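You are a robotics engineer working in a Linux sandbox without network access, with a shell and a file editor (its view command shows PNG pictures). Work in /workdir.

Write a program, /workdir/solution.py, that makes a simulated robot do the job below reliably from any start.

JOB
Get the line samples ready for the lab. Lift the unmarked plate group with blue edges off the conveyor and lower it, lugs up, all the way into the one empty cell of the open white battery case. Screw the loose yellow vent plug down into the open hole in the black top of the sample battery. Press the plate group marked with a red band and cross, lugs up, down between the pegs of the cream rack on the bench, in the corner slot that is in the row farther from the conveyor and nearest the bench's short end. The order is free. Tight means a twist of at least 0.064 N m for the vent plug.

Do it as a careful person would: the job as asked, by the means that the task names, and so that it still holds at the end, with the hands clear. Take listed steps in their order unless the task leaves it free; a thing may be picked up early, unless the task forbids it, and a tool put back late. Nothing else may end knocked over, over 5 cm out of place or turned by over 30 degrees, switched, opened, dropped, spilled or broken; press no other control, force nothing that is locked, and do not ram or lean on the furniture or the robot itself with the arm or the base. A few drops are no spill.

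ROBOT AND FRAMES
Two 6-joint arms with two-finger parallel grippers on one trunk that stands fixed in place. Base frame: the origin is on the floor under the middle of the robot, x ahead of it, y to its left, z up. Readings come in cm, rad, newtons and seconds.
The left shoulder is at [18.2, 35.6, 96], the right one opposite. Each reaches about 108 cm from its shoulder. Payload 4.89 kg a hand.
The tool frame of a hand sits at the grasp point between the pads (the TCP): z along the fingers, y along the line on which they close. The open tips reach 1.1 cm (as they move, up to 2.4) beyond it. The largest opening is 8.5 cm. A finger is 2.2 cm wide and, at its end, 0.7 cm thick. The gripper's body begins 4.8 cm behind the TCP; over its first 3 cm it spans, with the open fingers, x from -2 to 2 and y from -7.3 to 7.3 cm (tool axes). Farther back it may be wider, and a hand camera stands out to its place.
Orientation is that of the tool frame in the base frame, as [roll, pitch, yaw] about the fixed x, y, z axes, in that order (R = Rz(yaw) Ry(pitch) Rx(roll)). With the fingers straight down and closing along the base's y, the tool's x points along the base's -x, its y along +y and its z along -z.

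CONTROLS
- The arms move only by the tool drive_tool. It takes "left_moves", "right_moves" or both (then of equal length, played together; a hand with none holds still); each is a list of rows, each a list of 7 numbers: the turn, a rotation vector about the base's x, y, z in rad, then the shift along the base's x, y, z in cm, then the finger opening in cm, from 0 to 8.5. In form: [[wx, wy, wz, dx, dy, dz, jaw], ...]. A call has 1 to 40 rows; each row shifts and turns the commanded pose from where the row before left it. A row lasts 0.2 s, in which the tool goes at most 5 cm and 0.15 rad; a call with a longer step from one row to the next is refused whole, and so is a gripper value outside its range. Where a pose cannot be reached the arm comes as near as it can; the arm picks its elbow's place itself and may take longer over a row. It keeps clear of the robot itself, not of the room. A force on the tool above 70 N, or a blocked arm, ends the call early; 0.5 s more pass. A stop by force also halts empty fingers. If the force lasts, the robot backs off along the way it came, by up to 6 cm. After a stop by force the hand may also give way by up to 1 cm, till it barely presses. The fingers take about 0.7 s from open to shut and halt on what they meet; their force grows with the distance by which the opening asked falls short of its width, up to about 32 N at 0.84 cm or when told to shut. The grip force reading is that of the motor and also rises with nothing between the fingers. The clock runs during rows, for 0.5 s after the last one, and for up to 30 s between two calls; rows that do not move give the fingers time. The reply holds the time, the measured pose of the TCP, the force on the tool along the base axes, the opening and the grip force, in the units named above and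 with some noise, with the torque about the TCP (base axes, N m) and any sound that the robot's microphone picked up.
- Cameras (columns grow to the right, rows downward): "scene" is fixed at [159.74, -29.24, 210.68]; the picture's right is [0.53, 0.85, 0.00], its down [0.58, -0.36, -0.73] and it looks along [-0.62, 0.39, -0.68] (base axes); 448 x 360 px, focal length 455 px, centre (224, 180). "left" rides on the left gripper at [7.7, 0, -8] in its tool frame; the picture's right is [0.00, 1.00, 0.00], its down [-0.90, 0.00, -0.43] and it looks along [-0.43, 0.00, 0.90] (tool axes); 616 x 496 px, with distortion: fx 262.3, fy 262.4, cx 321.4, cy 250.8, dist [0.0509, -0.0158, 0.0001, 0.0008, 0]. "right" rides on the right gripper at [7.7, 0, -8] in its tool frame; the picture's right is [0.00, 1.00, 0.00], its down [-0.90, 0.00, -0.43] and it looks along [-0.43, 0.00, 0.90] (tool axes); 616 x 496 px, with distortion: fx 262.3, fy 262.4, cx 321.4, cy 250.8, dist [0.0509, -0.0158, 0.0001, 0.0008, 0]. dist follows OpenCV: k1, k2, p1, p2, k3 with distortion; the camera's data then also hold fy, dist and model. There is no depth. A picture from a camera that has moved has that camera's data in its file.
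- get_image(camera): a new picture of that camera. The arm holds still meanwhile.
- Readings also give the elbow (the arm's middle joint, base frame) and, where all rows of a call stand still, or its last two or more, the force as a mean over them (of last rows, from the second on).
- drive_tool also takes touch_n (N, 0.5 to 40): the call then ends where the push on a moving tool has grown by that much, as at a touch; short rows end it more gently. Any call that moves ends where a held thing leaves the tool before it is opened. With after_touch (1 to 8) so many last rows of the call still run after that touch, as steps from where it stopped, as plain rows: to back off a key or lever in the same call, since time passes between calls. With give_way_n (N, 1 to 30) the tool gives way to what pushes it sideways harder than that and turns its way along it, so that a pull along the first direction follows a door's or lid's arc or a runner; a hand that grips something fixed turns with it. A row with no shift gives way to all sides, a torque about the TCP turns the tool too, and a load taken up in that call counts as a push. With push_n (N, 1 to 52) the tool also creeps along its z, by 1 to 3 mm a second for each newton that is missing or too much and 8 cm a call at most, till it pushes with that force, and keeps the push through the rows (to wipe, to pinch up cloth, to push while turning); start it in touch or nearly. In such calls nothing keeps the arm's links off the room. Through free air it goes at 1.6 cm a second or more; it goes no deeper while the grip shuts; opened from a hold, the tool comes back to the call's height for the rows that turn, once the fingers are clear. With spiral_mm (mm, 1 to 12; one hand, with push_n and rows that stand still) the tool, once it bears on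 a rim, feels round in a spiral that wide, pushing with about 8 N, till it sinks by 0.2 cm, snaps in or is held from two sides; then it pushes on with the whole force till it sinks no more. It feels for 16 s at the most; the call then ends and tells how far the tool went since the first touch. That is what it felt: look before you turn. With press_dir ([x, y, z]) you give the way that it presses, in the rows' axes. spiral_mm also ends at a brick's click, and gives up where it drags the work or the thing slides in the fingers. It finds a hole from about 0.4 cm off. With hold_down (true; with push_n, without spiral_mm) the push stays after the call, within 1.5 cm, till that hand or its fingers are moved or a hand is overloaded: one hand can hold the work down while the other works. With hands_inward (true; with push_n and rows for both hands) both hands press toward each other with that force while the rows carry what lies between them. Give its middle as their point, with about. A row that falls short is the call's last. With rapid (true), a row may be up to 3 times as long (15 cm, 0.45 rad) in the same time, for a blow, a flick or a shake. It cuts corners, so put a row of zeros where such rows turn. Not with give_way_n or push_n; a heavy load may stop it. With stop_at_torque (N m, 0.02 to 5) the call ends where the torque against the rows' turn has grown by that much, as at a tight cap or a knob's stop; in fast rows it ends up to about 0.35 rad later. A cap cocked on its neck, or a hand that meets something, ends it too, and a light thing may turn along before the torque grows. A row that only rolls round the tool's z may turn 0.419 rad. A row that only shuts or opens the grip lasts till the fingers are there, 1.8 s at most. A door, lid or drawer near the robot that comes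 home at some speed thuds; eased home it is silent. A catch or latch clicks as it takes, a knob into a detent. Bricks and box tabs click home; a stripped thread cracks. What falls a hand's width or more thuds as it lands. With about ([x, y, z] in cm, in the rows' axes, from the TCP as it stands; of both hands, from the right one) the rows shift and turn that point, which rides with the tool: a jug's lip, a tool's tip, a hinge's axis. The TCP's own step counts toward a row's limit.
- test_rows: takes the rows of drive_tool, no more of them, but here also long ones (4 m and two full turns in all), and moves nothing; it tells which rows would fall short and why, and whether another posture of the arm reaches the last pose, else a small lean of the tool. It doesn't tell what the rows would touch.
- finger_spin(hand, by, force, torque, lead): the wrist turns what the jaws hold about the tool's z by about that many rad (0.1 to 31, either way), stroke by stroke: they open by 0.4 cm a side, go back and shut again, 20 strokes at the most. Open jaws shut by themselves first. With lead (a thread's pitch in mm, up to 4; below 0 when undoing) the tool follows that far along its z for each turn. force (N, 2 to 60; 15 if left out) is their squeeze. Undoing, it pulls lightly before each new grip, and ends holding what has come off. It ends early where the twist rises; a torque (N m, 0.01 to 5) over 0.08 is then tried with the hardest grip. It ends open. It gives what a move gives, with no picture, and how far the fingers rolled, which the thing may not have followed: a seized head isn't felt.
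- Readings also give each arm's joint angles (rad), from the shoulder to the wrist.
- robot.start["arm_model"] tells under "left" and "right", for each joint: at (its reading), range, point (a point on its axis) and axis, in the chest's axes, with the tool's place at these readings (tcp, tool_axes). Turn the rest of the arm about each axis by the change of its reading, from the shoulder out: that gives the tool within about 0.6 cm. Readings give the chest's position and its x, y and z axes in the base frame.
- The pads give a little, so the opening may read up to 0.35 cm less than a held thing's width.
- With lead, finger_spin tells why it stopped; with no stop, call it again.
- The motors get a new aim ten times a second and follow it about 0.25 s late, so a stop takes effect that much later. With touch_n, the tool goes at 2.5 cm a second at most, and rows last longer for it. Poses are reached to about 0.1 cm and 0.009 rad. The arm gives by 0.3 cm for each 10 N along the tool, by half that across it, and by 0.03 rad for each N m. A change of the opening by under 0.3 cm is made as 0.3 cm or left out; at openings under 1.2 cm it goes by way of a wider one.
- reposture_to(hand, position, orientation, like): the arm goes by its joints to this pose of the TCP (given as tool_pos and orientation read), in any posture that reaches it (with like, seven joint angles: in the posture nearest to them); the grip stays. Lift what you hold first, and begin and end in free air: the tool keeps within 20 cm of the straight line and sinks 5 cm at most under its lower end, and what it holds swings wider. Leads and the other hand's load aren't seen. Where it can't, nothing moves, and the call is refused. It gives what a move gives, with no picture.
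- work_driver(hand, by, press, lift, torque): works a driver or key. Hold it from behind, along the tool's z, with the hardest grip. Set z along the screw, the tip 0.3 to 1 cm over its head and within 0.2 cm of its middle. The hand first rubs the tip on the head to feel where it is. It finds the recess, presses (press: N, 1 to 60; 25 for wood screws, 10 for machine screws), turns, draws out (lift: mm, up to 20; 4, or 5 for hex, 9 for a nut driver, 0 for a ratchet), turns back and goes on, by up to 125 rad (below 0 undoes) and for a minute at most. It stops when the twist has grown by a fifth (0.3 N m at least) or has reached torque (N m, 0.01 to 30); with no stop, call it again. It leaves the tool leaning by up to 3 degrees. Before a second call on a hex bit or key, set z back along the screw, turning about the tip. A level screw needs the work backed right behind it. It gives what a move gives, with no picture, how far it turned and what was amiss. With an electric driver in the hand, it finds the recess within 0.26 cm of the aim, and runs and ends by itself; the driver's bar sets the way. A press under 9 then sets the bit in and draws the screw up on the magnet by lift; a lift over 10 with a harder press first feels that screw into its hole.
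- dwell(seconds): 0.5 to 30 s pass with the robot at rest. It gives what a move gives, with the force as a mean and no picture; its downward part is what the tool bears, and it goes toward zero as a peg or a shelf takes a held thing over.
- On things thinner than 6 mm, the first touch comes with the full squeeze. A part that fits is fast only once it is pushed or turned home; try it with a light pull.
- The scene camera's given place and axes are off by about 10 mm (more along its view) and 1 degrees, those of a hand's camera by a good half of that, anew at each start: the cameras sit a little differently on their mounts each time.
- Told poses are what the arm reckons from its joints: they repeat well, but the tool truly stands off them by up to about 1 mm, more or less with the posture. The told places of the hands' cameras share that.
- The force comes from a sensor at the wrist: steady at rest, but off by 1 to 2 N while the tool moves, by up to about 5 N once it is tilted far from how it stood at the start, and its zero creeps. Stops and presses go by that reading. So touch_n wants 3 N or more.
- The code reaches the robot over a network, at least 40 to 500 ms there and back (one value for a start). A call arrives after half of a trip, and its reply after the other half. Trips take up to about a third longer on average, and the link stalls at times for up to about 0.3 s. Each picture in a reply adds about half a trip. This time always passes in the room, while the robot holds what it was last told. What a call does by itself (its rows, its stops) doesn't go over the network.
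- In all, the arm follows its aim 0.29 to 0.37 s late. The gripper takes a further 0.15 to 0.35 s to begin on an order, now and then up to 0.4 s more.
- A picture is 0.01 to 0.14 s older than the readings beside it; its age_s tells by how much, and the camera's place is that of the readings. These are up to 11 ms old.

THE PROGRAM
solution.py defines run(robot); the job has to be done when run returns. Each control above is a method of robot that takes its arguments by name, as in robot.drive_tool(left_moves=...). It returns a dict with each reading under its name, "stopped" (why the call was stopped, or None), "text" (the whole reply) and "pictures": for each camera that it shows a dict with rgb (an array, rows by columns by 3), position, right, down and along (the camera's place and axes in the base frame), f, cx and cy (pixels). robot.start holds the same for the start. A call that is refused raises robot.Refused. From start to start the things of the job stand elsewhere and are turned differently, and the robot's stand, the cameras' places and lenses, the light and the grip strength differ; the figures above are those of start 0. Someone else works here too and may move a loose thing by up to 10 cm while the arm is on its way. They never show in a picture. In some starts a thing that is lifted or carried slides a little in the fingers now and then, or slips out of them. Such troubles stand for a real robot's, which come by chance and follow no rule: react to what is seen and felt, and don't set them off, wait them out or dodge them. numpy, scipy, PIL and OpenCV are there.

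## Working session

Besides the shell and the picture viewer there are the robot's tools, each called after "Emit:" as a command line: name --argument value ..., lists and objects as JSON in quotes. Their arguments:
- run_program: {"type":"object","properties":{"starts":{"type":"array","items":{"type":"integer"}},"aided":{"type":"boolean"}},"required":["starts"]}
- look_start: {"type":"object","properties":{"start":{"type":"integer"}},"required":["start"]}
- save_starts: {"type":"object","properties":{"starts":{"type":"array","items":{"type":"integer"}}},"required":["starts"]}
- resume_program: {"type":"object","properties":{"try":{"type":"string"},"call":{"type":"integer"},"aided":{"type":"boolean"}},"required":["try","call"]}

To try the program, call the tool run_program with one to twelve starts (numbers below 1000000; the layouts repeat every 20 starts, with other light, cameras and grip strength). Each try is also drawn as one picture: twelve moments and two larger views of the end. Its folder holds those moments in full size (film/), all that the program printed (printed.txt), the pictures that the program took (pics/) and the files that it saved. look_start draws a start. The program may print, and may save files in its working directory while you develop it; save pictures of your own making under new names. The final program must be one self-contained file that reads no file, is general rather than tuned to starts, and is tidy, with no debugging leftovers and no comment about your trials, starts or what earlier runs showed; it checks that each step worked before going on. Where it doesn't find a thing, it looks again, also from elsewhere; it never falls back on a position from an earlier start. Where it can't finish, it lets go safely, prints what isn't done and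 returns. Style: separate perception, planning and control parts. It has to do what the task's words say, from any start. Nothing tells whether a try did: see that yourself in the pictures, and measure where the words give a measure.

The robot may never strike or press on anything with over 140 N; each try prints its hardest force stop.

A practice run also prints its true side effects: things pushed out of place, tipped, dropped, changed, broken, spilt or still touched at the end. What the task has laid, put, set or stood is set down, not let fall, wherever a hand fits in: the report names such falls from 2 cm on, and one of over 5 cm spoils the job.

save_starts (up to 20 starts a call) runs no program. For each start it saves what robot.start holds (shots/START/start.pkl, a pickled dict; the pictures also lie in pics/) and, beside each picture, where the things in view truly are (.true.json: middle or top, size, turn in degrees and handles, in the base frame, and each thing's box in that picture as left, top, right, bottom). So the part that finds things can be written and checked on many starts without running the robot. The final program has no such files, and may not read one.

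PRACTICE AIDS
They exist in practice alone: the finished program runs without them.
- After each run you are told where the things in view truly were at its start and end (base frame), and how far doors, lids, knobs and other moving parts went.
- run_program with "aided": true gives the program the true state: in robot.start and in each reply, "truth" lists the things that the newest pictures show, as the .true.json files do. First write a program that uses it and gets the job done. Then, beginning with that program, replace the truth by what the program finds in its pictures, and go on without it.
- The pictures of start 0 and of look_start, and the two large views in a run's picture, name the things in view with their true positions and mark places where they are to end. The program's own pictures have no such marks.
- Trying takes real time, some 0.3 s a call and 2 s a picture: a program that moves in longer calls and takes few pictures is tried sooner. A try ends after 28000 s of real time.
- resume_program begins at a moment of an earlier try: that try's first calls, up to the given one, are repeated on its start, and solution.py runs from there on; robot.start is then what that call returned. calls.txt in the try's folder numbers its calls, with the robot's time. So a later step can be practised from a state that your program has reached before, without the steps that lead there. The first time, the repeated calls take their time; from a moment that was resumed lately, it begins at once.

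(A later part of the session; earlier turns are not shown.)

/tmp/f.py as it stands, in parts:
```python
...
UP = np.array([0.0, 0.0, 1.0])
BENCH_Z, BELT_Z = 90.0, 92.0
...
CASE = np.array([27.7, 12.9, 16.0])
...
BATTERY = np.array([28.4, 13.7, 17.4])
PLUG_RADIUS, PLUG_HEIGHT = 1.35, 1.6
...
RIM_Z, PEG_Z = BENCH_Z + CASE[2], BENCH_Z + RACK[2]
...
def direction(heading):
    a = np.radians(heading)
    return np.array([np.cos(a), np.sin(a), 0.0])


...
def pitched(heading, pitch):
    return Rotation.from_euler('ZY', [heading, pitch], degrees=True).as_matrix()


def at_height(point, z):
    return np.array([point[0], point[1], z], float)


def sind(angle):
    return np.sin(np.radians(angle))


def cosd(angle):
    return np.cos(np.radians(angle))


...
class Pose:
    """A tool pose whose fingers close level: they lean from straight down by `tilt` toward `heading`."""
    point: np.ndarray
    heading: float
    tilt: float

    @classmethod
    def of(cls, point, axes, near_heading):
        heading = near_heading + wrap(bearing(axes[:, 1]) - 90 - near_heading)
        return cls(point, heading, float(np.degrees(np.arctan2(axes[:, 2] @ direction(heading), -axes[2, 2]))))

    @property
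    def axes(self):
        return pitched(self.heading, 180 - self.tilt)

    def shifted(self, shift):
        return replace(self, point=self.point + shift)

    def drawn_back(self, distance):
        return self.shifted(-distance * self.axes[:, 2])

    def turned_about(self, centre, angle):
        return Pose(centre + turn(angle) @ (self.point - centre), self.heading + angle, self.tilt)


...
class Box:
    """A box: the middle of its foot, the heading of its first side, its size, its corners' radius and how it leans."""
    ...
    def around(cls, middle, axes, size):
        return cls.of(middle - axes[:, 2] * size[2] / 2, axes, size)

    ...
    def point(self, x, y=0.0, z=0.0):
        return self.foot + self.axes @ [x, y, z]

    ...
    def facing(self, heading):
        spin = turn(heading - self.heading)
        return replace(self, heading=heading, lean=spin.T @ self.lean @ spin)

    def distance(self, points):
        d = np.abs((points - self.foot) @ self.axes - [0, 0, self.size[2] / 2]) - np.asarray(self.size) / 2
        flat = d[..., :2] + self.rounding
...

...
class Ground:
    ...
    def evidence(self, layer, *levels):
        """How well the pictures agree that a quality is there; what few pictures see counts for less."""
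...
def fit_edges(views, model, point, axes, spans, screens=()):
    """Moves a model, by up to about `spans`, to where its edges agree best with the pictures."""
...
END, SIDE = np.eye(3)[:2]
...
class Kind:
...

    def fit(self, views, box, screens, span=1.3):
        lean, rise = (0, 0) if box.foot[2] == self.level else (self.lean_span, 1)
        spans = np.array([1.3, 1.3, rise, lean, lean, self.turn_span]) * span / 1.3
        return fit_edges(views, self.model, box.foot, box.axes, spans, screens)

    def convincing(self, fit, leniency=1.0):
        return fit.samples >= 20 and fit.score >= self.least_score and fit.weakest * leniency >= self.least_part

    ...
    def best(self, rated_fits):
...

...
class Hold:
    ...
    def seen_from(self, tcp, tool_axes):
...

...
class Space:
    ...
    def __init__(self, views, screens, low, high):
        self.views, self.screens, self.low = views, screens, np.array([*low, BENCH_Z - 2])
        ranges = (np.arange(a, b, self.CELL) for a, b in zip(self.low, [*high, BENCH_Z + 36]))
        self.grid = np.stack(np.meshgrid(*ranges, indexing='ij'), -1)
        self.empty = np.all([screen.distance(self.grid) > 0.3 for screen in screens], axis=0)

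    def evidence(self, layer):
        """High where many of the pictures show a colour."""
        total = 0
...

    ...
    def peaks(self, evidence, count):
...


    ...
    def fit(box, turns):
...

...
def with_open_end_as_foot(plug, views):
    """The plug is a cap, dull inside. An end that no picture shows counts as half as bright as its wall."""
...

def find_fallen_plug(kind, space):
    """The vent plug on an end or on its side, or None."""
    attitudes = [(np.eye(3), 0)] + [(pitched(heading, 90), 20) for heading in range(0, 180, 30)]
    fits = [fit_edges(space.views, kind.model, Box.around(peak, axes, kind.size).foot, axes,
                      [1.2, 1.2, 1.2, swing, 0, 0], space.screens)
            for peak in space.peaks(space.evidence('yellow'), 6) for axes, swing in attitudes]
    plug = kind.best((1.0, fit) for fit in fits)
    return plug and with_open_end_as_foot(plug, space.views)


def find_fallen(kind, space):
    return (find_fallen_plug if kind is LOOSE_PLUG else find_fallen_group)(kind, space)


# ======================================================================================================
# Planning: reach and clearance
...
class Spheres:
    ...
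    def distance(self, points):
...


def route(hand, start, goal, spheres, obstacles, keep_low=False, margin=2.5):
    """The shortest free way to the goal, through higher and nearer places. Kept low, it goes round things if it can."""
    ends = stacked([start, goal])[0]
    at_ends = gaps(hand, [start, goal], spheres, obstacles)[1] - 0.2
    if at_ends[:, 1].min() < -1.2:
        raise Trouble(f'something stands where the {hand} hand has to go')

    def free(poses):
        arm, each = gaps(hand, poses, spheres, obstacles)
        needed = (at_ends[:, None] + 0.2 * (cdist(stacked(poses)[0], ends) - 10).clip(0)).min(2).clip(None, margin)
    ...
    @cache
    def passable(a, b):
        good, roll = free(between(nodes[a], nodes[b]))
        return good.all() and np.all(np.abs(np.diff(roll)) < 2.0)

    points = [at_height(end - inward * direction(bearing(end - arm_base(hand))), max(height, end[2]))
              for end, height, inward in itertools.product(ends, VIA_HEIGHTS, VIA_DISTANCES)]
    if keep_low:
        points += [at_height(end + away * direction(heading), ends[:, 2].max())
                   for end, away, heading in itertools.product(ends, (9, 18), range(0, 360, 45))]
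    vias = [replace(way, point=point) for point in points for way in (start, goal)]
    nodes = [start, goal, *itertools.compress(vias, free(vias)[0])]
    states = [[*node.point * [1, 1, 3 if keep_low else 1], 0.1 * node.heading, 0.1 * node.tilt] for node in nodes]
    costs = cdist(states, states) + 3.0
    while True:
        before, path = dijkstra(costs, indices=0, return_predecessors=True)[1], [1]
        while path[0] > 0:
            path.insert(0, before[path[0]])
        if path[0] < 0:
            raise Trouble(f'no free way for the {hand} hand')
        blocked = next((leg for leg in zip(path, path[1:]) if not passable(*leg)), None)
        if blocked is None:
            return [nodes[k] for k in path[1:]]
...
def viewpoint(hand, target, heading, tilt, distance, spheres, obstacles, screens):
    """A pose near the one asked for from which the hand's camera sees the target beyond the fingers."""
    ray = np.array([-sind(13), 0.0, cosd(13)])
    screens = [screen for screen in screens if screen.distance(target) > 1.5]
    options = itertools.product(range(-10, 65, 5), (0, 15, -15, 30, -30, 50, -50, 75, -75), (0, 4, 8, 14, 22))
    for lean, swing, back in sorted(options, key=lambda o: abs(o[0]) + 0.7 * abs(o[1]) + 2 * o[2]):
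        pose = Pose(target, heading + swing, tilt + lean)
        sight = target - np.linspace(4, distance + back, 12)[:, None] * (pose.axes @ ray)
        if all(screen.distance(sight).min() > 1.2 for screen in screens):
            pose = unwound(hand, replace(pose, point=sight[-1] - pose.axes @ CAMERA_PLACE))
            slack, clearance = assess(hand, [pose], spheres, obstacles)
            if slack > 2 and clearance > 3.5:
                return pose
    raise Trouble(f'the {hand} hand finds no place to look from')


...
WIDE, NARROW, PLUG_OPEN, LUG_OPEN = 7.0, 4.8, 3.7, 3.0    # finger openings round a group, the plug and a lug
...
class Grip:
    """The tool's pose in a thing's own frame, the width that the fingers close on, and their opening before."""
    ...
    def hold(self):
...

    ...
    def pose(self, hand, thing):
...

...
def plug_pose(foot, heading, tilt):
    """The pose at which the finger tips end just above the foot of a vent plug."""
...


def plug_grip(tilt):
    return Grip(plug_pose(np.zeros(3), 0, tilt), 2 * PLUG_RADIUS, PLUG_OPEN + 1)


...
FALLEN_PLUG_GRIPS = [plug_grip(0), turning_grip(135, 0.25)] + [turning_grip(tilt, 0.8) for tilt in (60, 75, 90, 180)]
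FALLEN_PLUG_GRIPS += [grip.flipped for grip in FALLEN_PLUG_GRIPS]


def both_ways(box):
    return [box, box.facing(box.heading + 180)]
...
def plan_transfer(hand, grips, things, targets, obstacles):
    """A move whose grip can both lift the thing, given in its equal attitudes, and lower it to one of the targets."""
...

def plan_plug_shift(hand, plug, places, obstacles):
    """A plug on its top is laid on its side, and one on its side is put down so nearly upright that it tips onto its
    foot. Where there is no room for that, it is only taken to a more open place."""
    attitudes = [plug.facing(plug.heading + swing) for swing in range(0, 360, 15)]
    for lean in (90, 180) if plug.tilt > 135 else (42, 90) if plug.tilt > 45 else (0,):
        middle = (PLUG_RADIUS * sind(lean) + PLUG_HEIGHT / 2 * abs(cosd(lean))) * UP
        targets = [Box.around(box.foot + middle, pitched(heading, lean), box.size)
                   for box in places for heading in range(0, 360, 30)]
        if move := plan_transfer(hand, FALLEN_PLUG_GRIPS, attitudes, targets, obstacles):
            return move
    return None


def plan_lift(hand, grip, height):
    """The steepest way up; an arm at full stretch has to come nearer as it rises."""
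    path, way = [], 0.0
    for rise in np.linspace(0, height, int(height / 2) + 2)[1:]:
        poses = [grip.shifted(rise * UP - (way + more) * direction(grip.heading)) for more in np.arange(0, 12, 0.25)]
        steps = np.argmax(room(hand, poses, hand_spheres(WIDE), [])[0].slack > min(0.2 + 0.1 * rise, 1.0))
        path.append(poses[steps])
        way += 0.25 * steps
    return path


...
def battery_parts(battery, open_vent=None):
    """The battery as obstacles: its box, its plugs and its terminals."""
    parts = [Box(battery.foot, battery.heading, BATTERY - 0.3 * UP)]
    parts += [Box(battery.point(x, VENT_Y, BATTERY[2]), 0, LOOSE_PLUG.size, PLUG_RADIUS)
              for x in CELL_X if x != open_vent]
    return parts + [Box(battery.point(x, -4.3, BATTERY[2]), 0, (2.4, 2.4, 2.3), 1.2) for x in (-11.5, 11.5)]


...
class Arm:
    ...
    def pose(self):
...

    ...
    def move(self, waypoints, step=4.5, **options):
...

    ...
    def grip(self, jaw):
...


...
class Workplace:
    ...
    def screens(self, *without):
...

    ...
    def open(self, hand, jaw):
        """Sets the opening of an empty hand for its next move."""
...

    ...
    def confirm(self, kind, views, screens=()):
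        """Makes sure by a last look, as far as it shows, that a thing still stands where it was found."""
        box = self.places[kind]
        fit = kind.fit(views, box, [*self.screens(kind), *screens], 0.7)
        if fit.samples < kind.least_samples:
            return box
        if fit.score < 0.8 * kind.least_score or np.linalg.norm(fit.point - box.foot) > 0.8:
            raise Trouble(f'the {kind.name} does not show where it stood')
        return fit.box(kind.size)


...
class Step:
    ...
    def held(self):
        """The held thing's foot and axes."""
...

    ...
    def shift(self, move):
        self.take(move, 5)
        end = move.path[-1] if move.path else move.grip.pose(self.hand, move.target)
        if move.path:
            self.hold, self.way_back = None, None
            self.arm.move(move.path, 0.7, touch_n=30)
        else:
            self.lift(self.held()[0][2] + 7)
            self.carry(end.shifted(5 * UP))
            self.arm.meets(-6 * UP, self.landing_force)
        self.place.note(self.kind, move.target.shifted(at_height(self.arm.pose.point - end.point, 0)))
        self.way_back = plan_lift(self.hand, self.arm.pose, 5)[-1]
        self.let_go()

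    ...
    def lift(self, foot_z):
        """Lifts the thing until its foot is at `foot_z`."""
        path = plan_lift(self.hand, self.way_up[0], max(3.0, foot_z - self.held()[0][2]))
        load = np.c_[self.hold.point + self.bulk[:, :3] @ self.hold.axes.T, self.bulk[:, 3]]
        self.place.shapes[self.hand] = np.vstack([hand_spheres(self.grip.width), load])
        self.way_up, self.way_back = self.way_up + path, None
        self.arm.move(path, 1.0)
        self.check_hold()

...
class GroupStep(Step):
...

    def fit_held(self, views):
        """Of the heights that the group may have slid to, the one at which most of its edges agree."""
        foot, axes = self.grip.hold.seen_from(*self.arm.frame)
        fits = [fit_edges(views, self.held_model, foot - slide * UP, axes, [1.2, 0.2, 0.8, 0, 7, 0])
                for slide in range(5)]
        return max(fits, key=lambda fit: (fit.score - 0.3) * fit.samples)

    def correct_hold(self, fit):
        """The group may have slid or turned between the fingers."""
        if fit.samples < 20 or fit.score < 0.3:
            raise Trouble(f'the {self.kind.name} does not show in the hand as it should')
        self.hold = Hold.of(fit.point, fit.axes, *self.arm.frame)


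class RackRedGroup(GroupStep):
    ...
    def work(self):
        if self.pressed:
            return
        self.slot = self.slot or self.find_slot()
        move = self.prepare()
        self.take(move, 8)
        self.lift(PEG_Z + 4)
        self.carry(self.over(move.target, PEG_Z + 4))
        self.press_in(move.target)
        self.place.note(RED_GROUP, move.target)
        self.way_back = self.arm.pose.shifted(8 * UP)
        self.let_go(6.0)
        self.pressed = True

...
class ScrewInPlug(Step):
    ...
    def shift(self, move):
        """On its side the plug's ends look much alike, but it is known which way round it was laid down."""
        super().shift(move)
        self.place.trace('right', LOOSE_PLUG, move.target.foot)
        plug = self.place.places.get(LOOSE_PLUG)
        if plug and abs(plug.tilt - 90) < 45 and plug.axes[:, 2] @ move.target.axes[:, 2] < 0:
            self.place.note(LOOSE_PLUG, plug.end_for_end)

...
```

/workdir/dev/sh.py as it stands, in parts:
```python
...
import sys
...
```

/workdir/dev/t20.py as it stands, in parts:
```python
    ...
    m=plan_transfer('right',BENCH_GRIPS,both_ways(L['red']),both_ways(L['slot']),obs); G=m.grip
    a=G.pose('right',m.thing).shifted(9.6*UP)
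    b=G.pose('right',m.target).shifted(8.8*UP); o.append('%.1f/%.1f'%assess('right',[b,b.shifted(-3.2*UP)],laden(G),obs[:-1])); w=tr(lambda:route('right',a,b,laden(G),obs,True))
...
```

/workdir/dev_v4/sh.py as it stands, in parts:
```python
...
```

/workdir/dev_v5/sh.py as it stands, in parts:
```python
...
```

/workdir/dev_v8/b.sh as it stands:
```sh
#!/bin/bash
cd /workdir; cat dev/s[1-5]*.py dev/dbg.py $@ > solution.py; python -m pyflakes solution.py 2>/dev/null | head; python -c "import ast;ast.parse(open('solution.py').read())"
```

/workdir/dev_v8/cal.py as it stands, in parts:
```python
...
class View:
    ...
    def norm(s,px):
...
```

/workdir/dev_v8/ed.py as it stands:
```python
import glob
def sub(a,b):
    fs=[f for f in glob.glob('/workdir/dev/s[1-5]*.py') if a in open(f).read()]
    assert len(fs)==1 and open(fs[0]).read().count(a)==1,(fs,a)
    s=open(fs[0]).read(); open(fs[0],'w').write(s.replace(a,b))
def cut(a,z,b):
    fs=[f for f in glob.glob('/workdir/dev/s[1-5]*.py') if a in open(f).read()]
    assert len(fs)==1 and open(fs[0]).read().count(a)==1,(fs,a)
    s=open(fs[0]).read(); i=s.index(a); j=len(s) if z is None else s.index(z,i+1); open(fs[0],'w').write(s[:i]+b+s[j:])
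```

View /workdir/runs/039_start148/film.png

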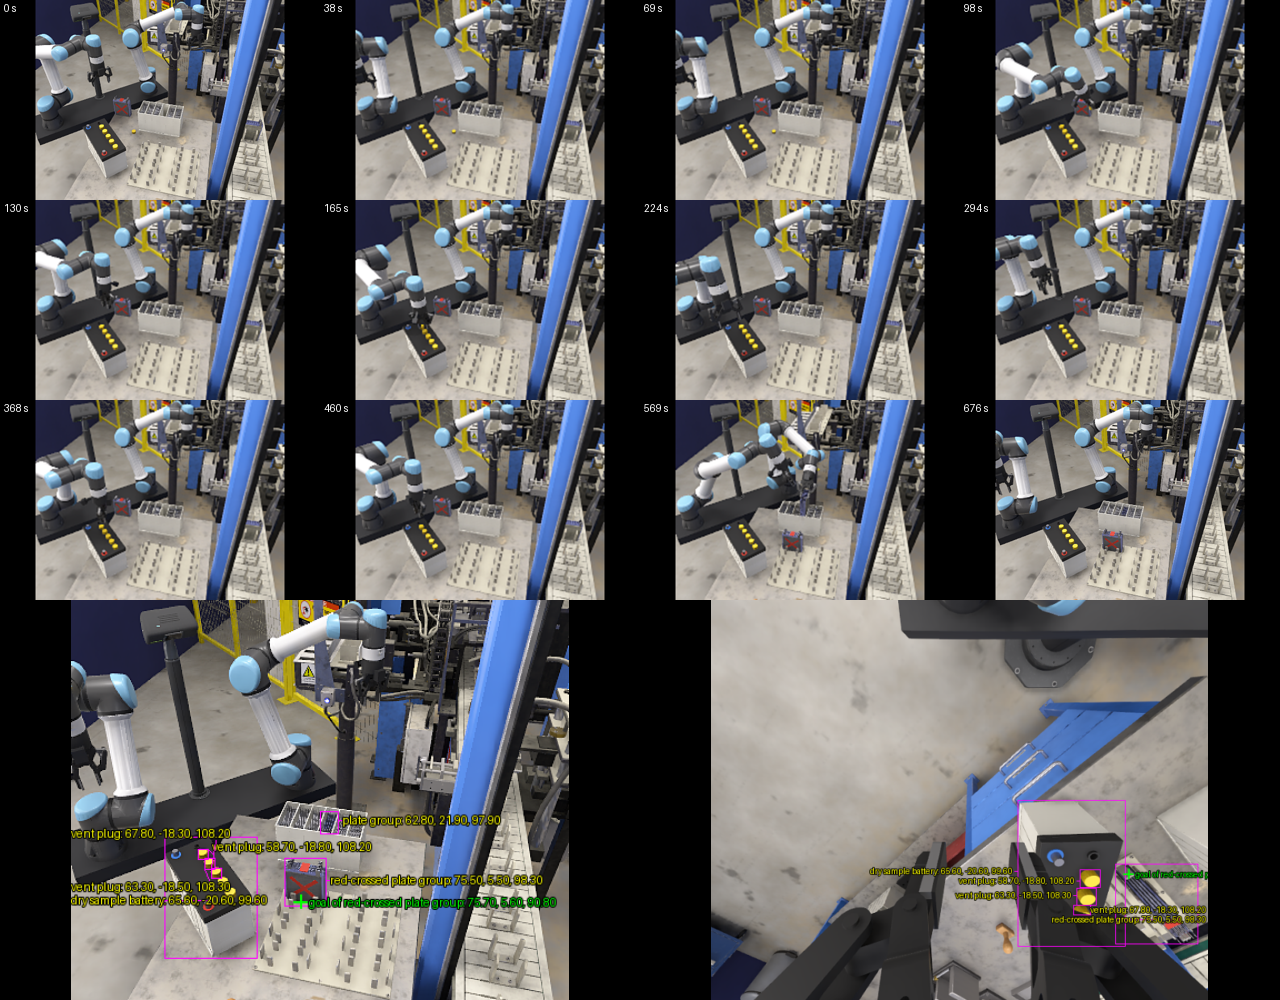

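```bash
cd /workdir; python dev/sh.py 039_start148 17 18 19 20 21 34 35 42 43 
```

```text
(no output)
```

View /workdir/v/a.png

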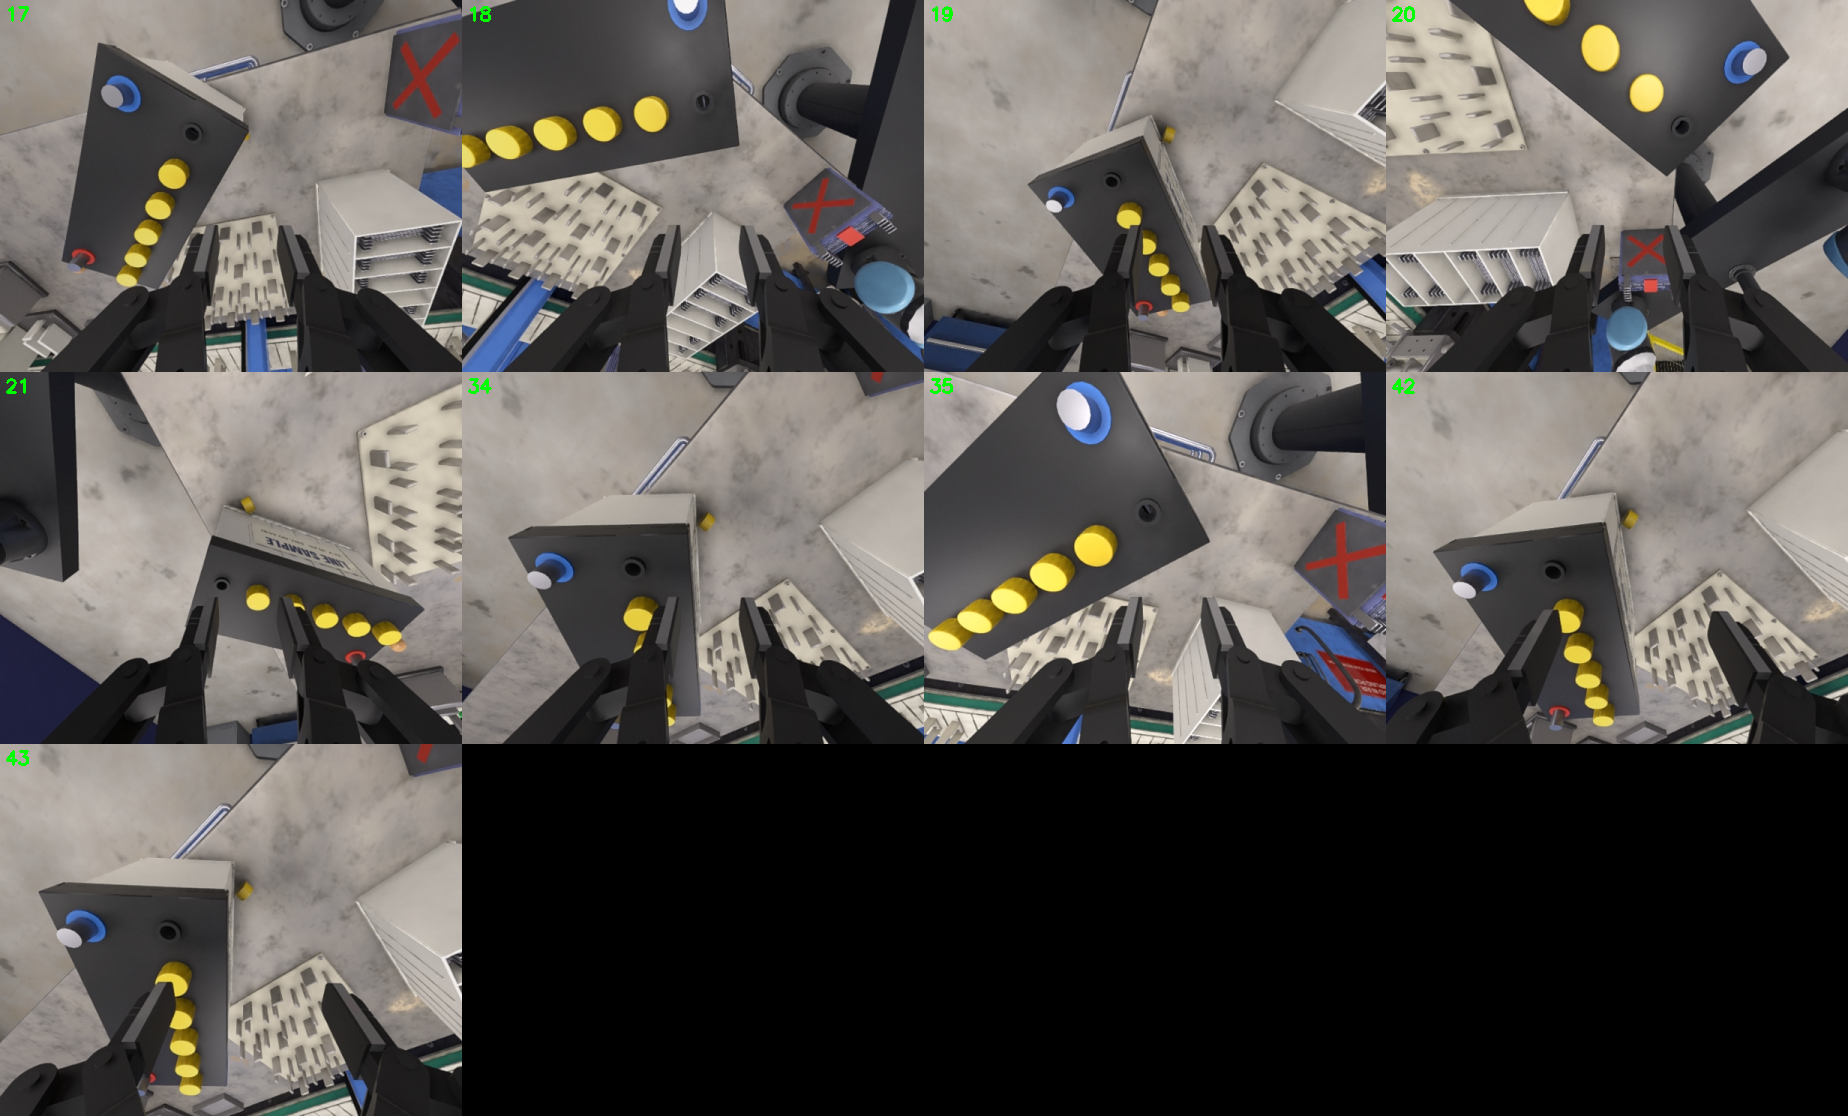

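```bash
cd /workdir; for f in runs/0{29,32,37,38,39}*/log.txt; do awk -v F=$(basename $(dirname $f)) '/^#.*held thing left/{s=$0; gsub(/ +/," ",s); split(s,a," F "); pend=F" "a[1]; } /fit refit\/fit/ && pend!=""{s=$0; gsub(/ +/," ",s); n=split(s,b,"/"); if (s !~ /\/[3-6][0-9][0-9] (ERR dry|ERR empty|$)/ || s ~ /ERR (red|plate)/) {sub(/moved.*\] 0\./," 0.",s); sub(/ fit refit\/fit \[[0-9, ]*\]/,"",s); print pend " => " s; pend=""}}' $f; done | cut -c1-190
```

```text
029_start55 #125 325 r go/reach/move [ 69.01 -1.94 118.04] -135/-20.0 =>  [72.78 0.22 90.08] 45.0 pitch -0.0  0.75/0.59/278 ERR red-cross [ 0.07 -0.04 0.13] -0.0 tilt 0
029_start64 #41 109 r bring/lift/move [63.03 -4.97 98.2 ] 73/5.3 =>  [62.87 -5.53 90.09] 0.0 pitch -0.0  0.92/0.92/48 ERR vent plug [ 0.07 -0.03 0.09] 44.0 tilt 0
029_start64 #108 293 r work/screw/grip [ 87.67 -31.72 111.49] 42/4.9 =>  [97.98 -2.16 90. ] 45.3 pitch -0.0  0.56/0.36/260 
029_start64 #155 400 r go/reach/move [ 65.1 -9.31 110.74] -135/-15.1 =>  [68.09 -6.5 89.97] 45.5 pitch 0.0  0.5 tilt 0
029_start75 #98 241 r go/reach/move [ 49.84 -8.06 118.41] -135/-20.1 =>  [ 51.86 -12.39 92.08] -120.2 pitch -0.8  0.8 tilt 90
029_start75 #142 352 l work/lift/move [105.34 51.86 109.47] 44/50.0 =>  [106.97 53.46 91.97] 44.1 pitch -0.0  0.81/0.79/301 ERR plate gro [ 0.03 -0.08 0.02] -0.9 tilt 0
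032_start89 #92 222 r recover/grip [ 81.6 0.14 107.53] 45/20.1 =>  [80.36 -1.48 90.1 ] 42.4 pitch -0.2  0.4 tilt 0
032_start92 #40 112 r bring/lift/move [ 66.39 -8.6 107.32] 79/14.9 =>  [ 56.56 -15.44 90.14] 0.0 pitch -0.0  0.89/0.89/48 ERR vent plug [-0.14 -0.04 0.14] 39.0 tilt 0
032_start92 #115 299 r recover/grip [ 81.36 0.04 110.62] 45/20.0 =>  [81.17 0.04 89.93] 45.8 pitch -0.2  0.70/0.64/314 ERR red-cross [-0.02 0.02 -0.02] -0.2 tilt 0
032_start95 #87 212 r go/reach/move [ 67.8 -2.72 119.03] -135/-20.1 =>  [65.76 -7.37 89.99] 38.7 pitch 0.2  0.76/0.65/277 ERR red-cross [0.01 0.05 0.04] -0.3 tilt 0
032_start98 #84 208 r go/reach/move [ 68.73 -12.63 110.73] 45/19.7 =>  [ 65.06 -12.6 91.78] -138.4 pitch 2.4  0.55/0.27/244 ERR red-cross [ 0.01 0.16 -0.34] -0.4 tilt 90
032_start98 #151 388 l work/lift/move [105.74 45.01 109.62] 41/50.0 =>  [107.03 46.61 92.04] 42.8 pitch -0.2  0.84/0.82/298 ERR plate gro [ 0. -0.01 0.09] -0.2 tilt 0
037_start102 #86 215 r go/reach/move [ 73.77 -0.81 110.62] 45/20.1 =>  [69.13 -5.69 90.05] 44.6 pitch 0.2  0.6 tilt 0
037_start102 #110 292 r recover/grip [ 77.74 3.53 110.66] 45/20.0 =>  [77.35 2.39 89.95] 44.3 pitch 0.0  0.3 tilt 0
037_start109 #43 101 r go/reach/move [ 69.68 -15.17 115.01] 11/25.1 =>  [ 61.36 -12.42 91.53] 180.0 pitch -0.0  0.92/0.92/48 ERR vent plug [-0.06 -0.02 0.07] 19.0 tilt 180
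037_start109 #365 857 r go/reach/move [ 51.04 -14.16 110.69] -134/-70.3 =>  [53.56 -6.47 95.71] 33.1 pitch -57.3  0.60/0.47/217 ERR red-cross [-0.08 0.03 0.07] 39.1 tilt 90
037_start109 #401 964 r go/reach/move [ 62.26 -10.36 116.26] -53/-28.5 =>  [59.16 -8.85 89.96] 28.0 pitch 0.2  0.0 tilt 0
037_start109 #478 1122 r go/reach/move [ 82.85 -6.13 123.15] 28/19.9 =>  [110.96 50.57 92. ] 45.0 pitch -0.0  0.0 tilt 0
038_start116 #84 212 r work/lift/move [ 48.61 3.46 107.73] 45/20.2 =>  [48.4 3.25 89.9 ] 45.5 pitch 0.2  0.74/0.66/276 
038_start116 #109 287 r go/reach/move [ 64.32 -2.72 110.83] 45/20.1 =>  [71.96 -7.18 91.9 ] -39.1 pitch -2.6  0.60/0.52/246 
038_start119 #40 82 r bring/lift/move [59.37 -1.46 97.54] 57/9.9 =>  [59.45 -1.25 90.04] 0.0 pitch -0.0  0.92/0.92/48 
038_start121 #87 200 r go/reach/move [ 68.65 -6.7 122.15] 45/19.8 =>  [61.32 -7.41 90.06] 51.1 pitch 0.2  0.73/0.59/282 
038_start122 #40 88 r bring/lift/move [ 62.9 -4.94 109.65] 53/4.9 =>  [ 60. -11.27 91.33] 180.0 pitch -0.0  0.89/0.89/48 
039_start142 #86 196 r go/reach/move [ 82.84 -1.2 110.71] 45/19.8 =>  [74.42 -9.75 95.79] 85.6 pitch -57.3  0.71/0.67/191 
039_start142 #132 316 r go/reach/move [ 67.5 -16.77 114.74] 45/35.3 =>  [ 71.02 -13.42 95.79] 135.9 pitch -57.3  0.75/0.69/171 
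039_start142 #154 386 r go/reach/move [ 69.69 -10.76 111.69] 5/13.8 =>  [107.39 54.08 92. ] 45.4 pitch -0.0  0.82/0.80/298 
039_start148 #41 100 r go/reach/move [ 54.76 -12.64 113.73] 73/20.5 =>  [ 63.37 -18.45 107.85] 0.0 pitch -0.0  0.83/0.83/26 
039_start148 #67 161 r bring/lift/move [ 63.24 -18.54 113.48] 142/-0.2 =>  [ 56.89 -11.89 89.32] -116.6 pitch -57.3  0.89/0.89/24 
039_start148 #138 325 r go/reach/move [ 63.26 -18.56 114.17] 142/0.1 =>  [ 56.89 -11.86 89.24] -116.6 pitch -57.3  0.87/0.87/24 
039_start148 #181 427 r go/reach/move [ 58.7 -18.74 113.52] 142/-0.2 =>  [90.83 4.97 90. ] 45.3 pitch -0.0  0.56/0.32/274 
039_start150 #89 206 r go/reach/move [ 50.09 -2.84 110.67] 45/20.1 =>  [107.51 54.09 92. ] 44.5 pitch -0.0  0.84/0.82/298 
```

```bash
cd /workdir; rm -rf dev_v8; cp -r dev dev_v8; cat > /tmp/e.py <<'EOF'
exec(open('/workdir/dev/ed.py').read())
sub('''    @property
    def tilt(self):
        return float(np.degrees(np.arccos(''','''    @property
    def bottom(self):
        return self.middle[2] - np.abs(self.axes[2]) @ self.size / 2

    @property
    def tilt(self):
        return float(np.degrees(np.arccos(''')
cut('''    def fit(self, views, box, screens, span=1.3):''','''    def convincing''','''    def fit(self, views, box, screens, scale=1.0):
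        """What rests on its usual level is only moved and turned on that level."""
        upward = np.abs(box.axes[2]).round()
        spans = (np.r_[1.3 * (1 - upward), self.turn_span * upward] if abs(box.bottom - self.level) < 1e-6
                 else np.r_[1.3, 1.3, 1.0, self.lean_span, self.lean_span, self.turn_span])
        return fit_edges(views, self.model, box.foot, box.axes, scale * spans, screens)

''')
sub("fit = kind.fit(views, box, [*self.screens(kind), *screens], 0.7)","fit = kind.fit(views, box, [*self.screens(kind), *screens], 0.55)")
cut('''def find_fallen_plug(kind, space):''','''def find_fallen(kind''','''def find_fallen_plug(kind, space):
    """The vent plug on an end or on its side, or None. One that rests on the bench is preferred."""
    attitudes, rated = [(np.eye(3), 0)] + [(pitched(heading, 90), 20) for heading in range(0, 180, 30)], []
    for peak, (axes, swing) in itertools.product(space.peaks(space.evidence('yellow'), 8), attitudes):
        box = Box.around(peak, axes, kind.size)
        starts = [(1.0, box.foot, np.ones(3))]
        if box.bottom < BENCH_Z + 2:
            starts.append((1.1, box.foot + (BENCH_Z - box.bottom) * UP, 1 - np.abs(axes[2]).round()))
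        rated += [(rating, fit_edges(space.views, kind.model, foot, axes, [*1.2 * free, swing, 0, 0], space.screens))
                  for rating, foot, free in starts]
    plug = kind.best((rating, fit) for rating, fit in rated if space.is_empty(fit.box(kind.size).middle))
    return plug and with_open_end_as_foot(plug, space.views)


''')
sub('''        self.empty = np.all([screen.distance(self.grid) > 0.3 for screen in screens], axis=0)
''','''        self.empty = self.is_empty(self.grid)

    def is_empty(self, points):
        return np.all([screen.distance(points) > 0.3 for screen in self.screens], axis=0)
''')
sub("if screen.distance(target) > 1.5]","if screen.distance(target) > 0.2]")
sub('''    parts = [Box(battery.foot, battery.heading, BATTERY - 0.3 * UP)]
''','''    lid = Box(battery.point(0, 0, CASE[2] - 0.4), battery.heading, at_height(BATTERY, 1.5))
    parts = [Box(battery.foot, battery.heading, CASE), lid]
''')
sub('"""The battery as obstacles: its box, its plugs and its terminals."""','"""The battery as obstacles: its case, its lid, its plugs and its terminals."""')
sub('''def plug_grip(tilt):
    return Grip(plug_pose(np.zeros(3), 0, tilt), 2 * PLUG_RADIUS, PLUG_OPEN + 1)
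''','''def plug_grip(tilt, short=0.0):
    return Grip(plug_pose(-short * END, 0, tilt), 2 * PLUG_RADIUS, PLUG_OPEN + 1, -12 * short)
''')
sub('''FALLEN_PLUG_GRIPS += [grip.flipped for grip in FALLEN_PLUG_GRIPS]
''','''FALLEN_PLUG_GRIPS += [grip.flipped for grip in FALLEN_PLUG_GRIPS]
FETCHING_GRIPS = [plug_grip(tilt, short) for tilt in (0, 20, 35, 50) for short in (0.0, 0.5, 1.0)]
FETCHING_GRIPS += [grip.flipped for grip in FETCHING_GRIPS]
''')
cut('''def plan_plug_shift(hand''','''def plan_lift''','''def plan_plug_shift(hand, plug, places, obstacles):
    """A plug on its top is laid on its side, and one on its side is put down so nearly upright that it tips onto its
    foot. Where there is no room for that, it is gripped anyhow and only taken to a more open place."""
    def transfer(grips, source, lean):
        middle = (PLUG_RADIUS * sind(lean) + PLUG_HEIGHT / 2 * cosd(lean)) * UP
        attitudes = [source.facing(source.heading + swing) for swing in range(0, 360, 15)]
        targets = [Box.around(box.foot + middle, pitched(heading, lean), box.size)
                   for box in places for heading in range(0, 360, 30)]
        return plan_transfer(hand, grips, attitudes, targets, obstacles)

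    return (plug.tilt > 45 and transfer(FALLEN_PLUG_GRIPS, plug, 90 if plug.tilt > 135 else 42)
            or transfer(FETCHING_GRIPS, Box(at_height(plug.middle, plug.bottom), 0, plug.size), 0))


''')
sub("plug.axes[:, 2] @ move.target.axes[:, 2] < 0:","plug.axes[:, 2] @ move.target.axes[:, 2] < -0.2:")
sub('''            self.lift(self.held()[0][2] + 7)
''','''            self.grip = replace(self.grip, width=max(self.arm.gap, 1.0))
            self.lift(move.thing.bottom + 5)
''')
sub('''        """Lifts the thing until its foot is at `foot_z`."""
        path = plan_lift(self.hand, self.way_up[0], max(3.0, foot_z - self.held()[0][2]))
''','''        """Lifts the thing until its foot, even if it swings down, is at `foot_z`."""
        hanging_z = self.arm.pose.point[2] - np.linalg.norm(self.hold.point)
        path = plan_lift(self.hand, self.way_up[0], max(3.0, foot_z - hanging_z))
''')
sub('''        self.lift(PEG_Z + 4)
''','''        self.lift(move.thing.bottom + 4)
''')
sub('''        points += [at_height(end + away * direction(heading), ends[:, 2].max())
                   for end, away, heading in itertools.product(ends, (9, 18), range(0, 360, 45))]
''','''        points += [at_height(end + away * direction(heading), height)
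                   for end, height, away, heading in itertools.product(ends, ends[:, 2], (9, 18), range(0, 360, 45))]
''')
sub('''    states = [[*node.point * [1, 1, 3 if keep_low else 1], 0.1 * node.heading, 0.1 * node.tilt] for node in nodes]
    costs = cdist(states, states) + 3.0
''','''    states = np.array([[*node.point, 0.1 * node.heading, 0.1 * node.tilt] for node in nodes])
    toll = 0.5 + keep_low * (states[:, 2] - ends[:, 2].min()) / 8
    costs = cdist(states, states) * (toll[:, None] + toll) + 3.0
''')
sub('''"""The shortest free way to the goal, through higher and nearer places. Kept low, it goes round things if it can."""''','''"""The shortest free way to the goal, through higher and nearer places. A load is kept low, not to fall far."""''')
cut('    def fit_held(self, views):','    def correct_hold','''    def fit_held(self, views):
        """Of the places that the group may have slid or swung to, the one at which most of its edges agree."""
        tcp, tool_axes = self.arm.frame
        holds = [(tcp - slide * UP, tool_axes) for slide in range(5)]
        holds += [(tcp, tool_axes @ pitched(0, swing)) for swing in (-42, -28, -14, 14, 28, 42)]
        fits = [fit_edges(views, self.held_model, *self.grip.hold.seen_from(*frame), [1.2, 0.2, 0.8, 0, 7, 0])
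                for frame in holds]
        return max(fits, key=lambda fit: (fit.score - 0.3) * fit.samples)

''')
EOF
python /tmp/e.py; dev/b.sh; cat dev/s[1-5]*.py > /tmp/f.py; python dev/lint.py /tmp/f.py; sed -i 's/\.shifted(9\.6\*UP)/.shifted(4*UP)/' dev/t20.py; timeout 500 python dev/t20.py 2>&1 | tail -25
```

```text
undefined set()
2103 lines; over 120: 0 over 130: 0 max 120
0 2.0/-0.6 (45, 20, 2.3, 7.0, 45) [(49, -2, 105, 44), (55, -8, 111, 44), (74, 6, 111, 44)] t15 pick 77 42..-27 1.0s
1 5.1/-0.6 (45, 20, 2.3, 7.0, 45) [(50, -8, 111, 44), (72, -7, 127, 44)] t0 pick 123 47..-22 6.3s
2 5.1/-0.6 (45, 20, 2.3, 7.0, 45) [(70, -14, 105, 44), (70, -14, 111, 44)] t5 pick 53 42..-27 0.8s
3 7.5/-0.6 (45, 20, 2.3, 7.0, 45) [(37, -12, 105, 45), (67, 6, 111, 45)] t0 pick 121 62..-7 1.4s
4 3.1/-0.6 (45, -15, 2.3, 7.0, 225) [(55, -8, 105, -135), (65, -1, 105, -135), (76, 5, 111, -135)] t5 pick 73 39..-30 0.8s
5 5.1/-0.6 (45, 20, 2.3, 7.0, 45) [(49, -5, 105, 44), (74, -1, 111, 44)] t35 pick 23 18..-31 0.8s
6 6.4/-0.6 (45, 20, 2.3, 7.0, 45) [(46, -5, 105, 44), (53, -11, 111, 44)] t5 pick 127 58..-11 1.0s
7 3.5/-0.6 (45, 20, 2.3, 7.0, 45) [(74, -17, 105, 45), (74, -17, 111, 45)] t0 pick 79 39..-30 drag t56 1.0s
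8 7.5/-0.6 (45, 20, 2.3, 7.0, 45) [(42, -2, 105, 45), (48, -9, 111, 45)] t20 pick 101 60..-9 1.2s
9 3.5/-0.6 (45, 20, 2.3, 7.0, 45) [(53, -12, 105, 45), (61, -16, 123, 45), (76, -10, 127, 45)] t25 pick 9 15..-54 drag t56 4.2s
10 5.1/-0.6 (45, 20, 2.3, 7.0, 45) [(56, -9, 105, 44), (77, 5, 111, 44)] t0 pick 113 56..-13 0.8s
11 5.1/-0.6 (45, 20, 2.3, 7.0, 45) [(70, -14, 105, 44), (70, -14, 111, 44)] t0 pick 123 48..-21 0.8s
12 3.5/-0.6 (45, 20, 2.3, 7.0, 45) [(74, -17, 105, 45), (74, -17, 111, 45)] t15 pick 79 29..-40 drag t56 0.9s
13 6.4/-0.6 (45, 20, 2.3, 7.0, 45) [(67, -10, 105, 44), (67, -10, 111, 44)] t0 pick 27 36..-33 0.8s
14 5.1/-0.6 (45, 20, 2.3, 7.0, 45) [(57, -14, 105, 44), (70, -14, 111, 44)] t0 pick 123 49..-20 0.9s
15 5.1/-0.6 (225, -20, 2.3, 7.0, 225) [(42, -12, 105, -135), (72, -7, 127, -135), (79, -3, 123, -135)] t20 pick 63 55..-14 2.6s
16 5.1/-0.6 (45, 20, 2.3, 7.0, 45) [(70, -14, 105, 44), (70, -14, 111, 44)] t15 pick 43 31..-38 0.9s
17 6.4/-0.6 (45, 20, 2.3, 7.0, 45) [(45, 2, 119, 44), (69, -4, 123, 44)] t0 pick 47 63..-6 5.8s
18 3.5/-0.6 (45, 20, 2.3, 7.0, 45) [(74, -17, 105, 45), (74, -17, 111, 45)] t0 pick 89 45..-24 drag t50 1.0s
19 6.4/-0.6 (45, 20, 2.3, 7.0, 45) [(53, -6, 105, 44), (70, 2, 111, 44)] t10 pick 57 35..-34 0.7s
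```

```bash
cd /workdir; ls; ls dev; wc -l dev/s[1-5]*.py; cat dev/b.sh
```

```text
dev
dev_v4
dev_v5
dev_v6
dev_v7
dev_v8
pics
runs
shots
solution.py
start0
summ.py
v
b.sh
base.py
cal.py
col.py
data.py
dbg.py
e1.py
e10.py
e11.py
e12.py
e2.py
e3.py
e4.py
e5.py
e6.py
e7.py
e8.py
e9.py
ed.py
final_a.py
ik.py
kin.py
lg.sh
lint.py
mont.py
ortho.py
s1_geom.py
s2a_cam.py
s2b_fit.py
s2c_things.py
s2d_fallen.py
s3_plan.py
s3b_grips.py
s4_ctrl.py
s5a_place.py
s5b_job.py
sh.py
t1.py
t10.py
t11.py
t12.py
t13.py
t14.py
t15.py
t16.py
t17.py
t18.py
t19.py
t2.py
t20.py
t21.py
t22.py
t23.py
t24.py
t25.py
t26.py
t26b.py
t27.py
t28.py
t3.py
t30.py
t31.py
t32.py
t33.py
t34.py
t35.py
t36.py
t37.py
t38.py
t39.py
t4.py
t40.py
t41.py
t42.py
t43.py
t44.py
t45.py
t5.py
t6.py
t7.py
t8.py
t9.py
tr.py
x1.py
x2.py
x3.py
x4.py
   171 dev/s1_geom.py
   149 dev/s2a_cam.py
   194 dev/s2b_fit.py
   219 dev/s2c_things.py
   112 dev/s2d_fallen.py
   188 dev/s3_plan.py
   319 dev/s3b_grips.py
    90 dev/s4_ctrl.py
   154 dev/s5a_place.py
   506 dev/s5b_job.py
  2102 total
#!/bin/bash
cd /workdir; cat dev/s[1-5]*.py dev/dbg.py $@ > solution.py; python -m pyflakes solution.py 2>/dev/null | head; python -c "import ast;ast.parse(open('solution.py').read())"
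```

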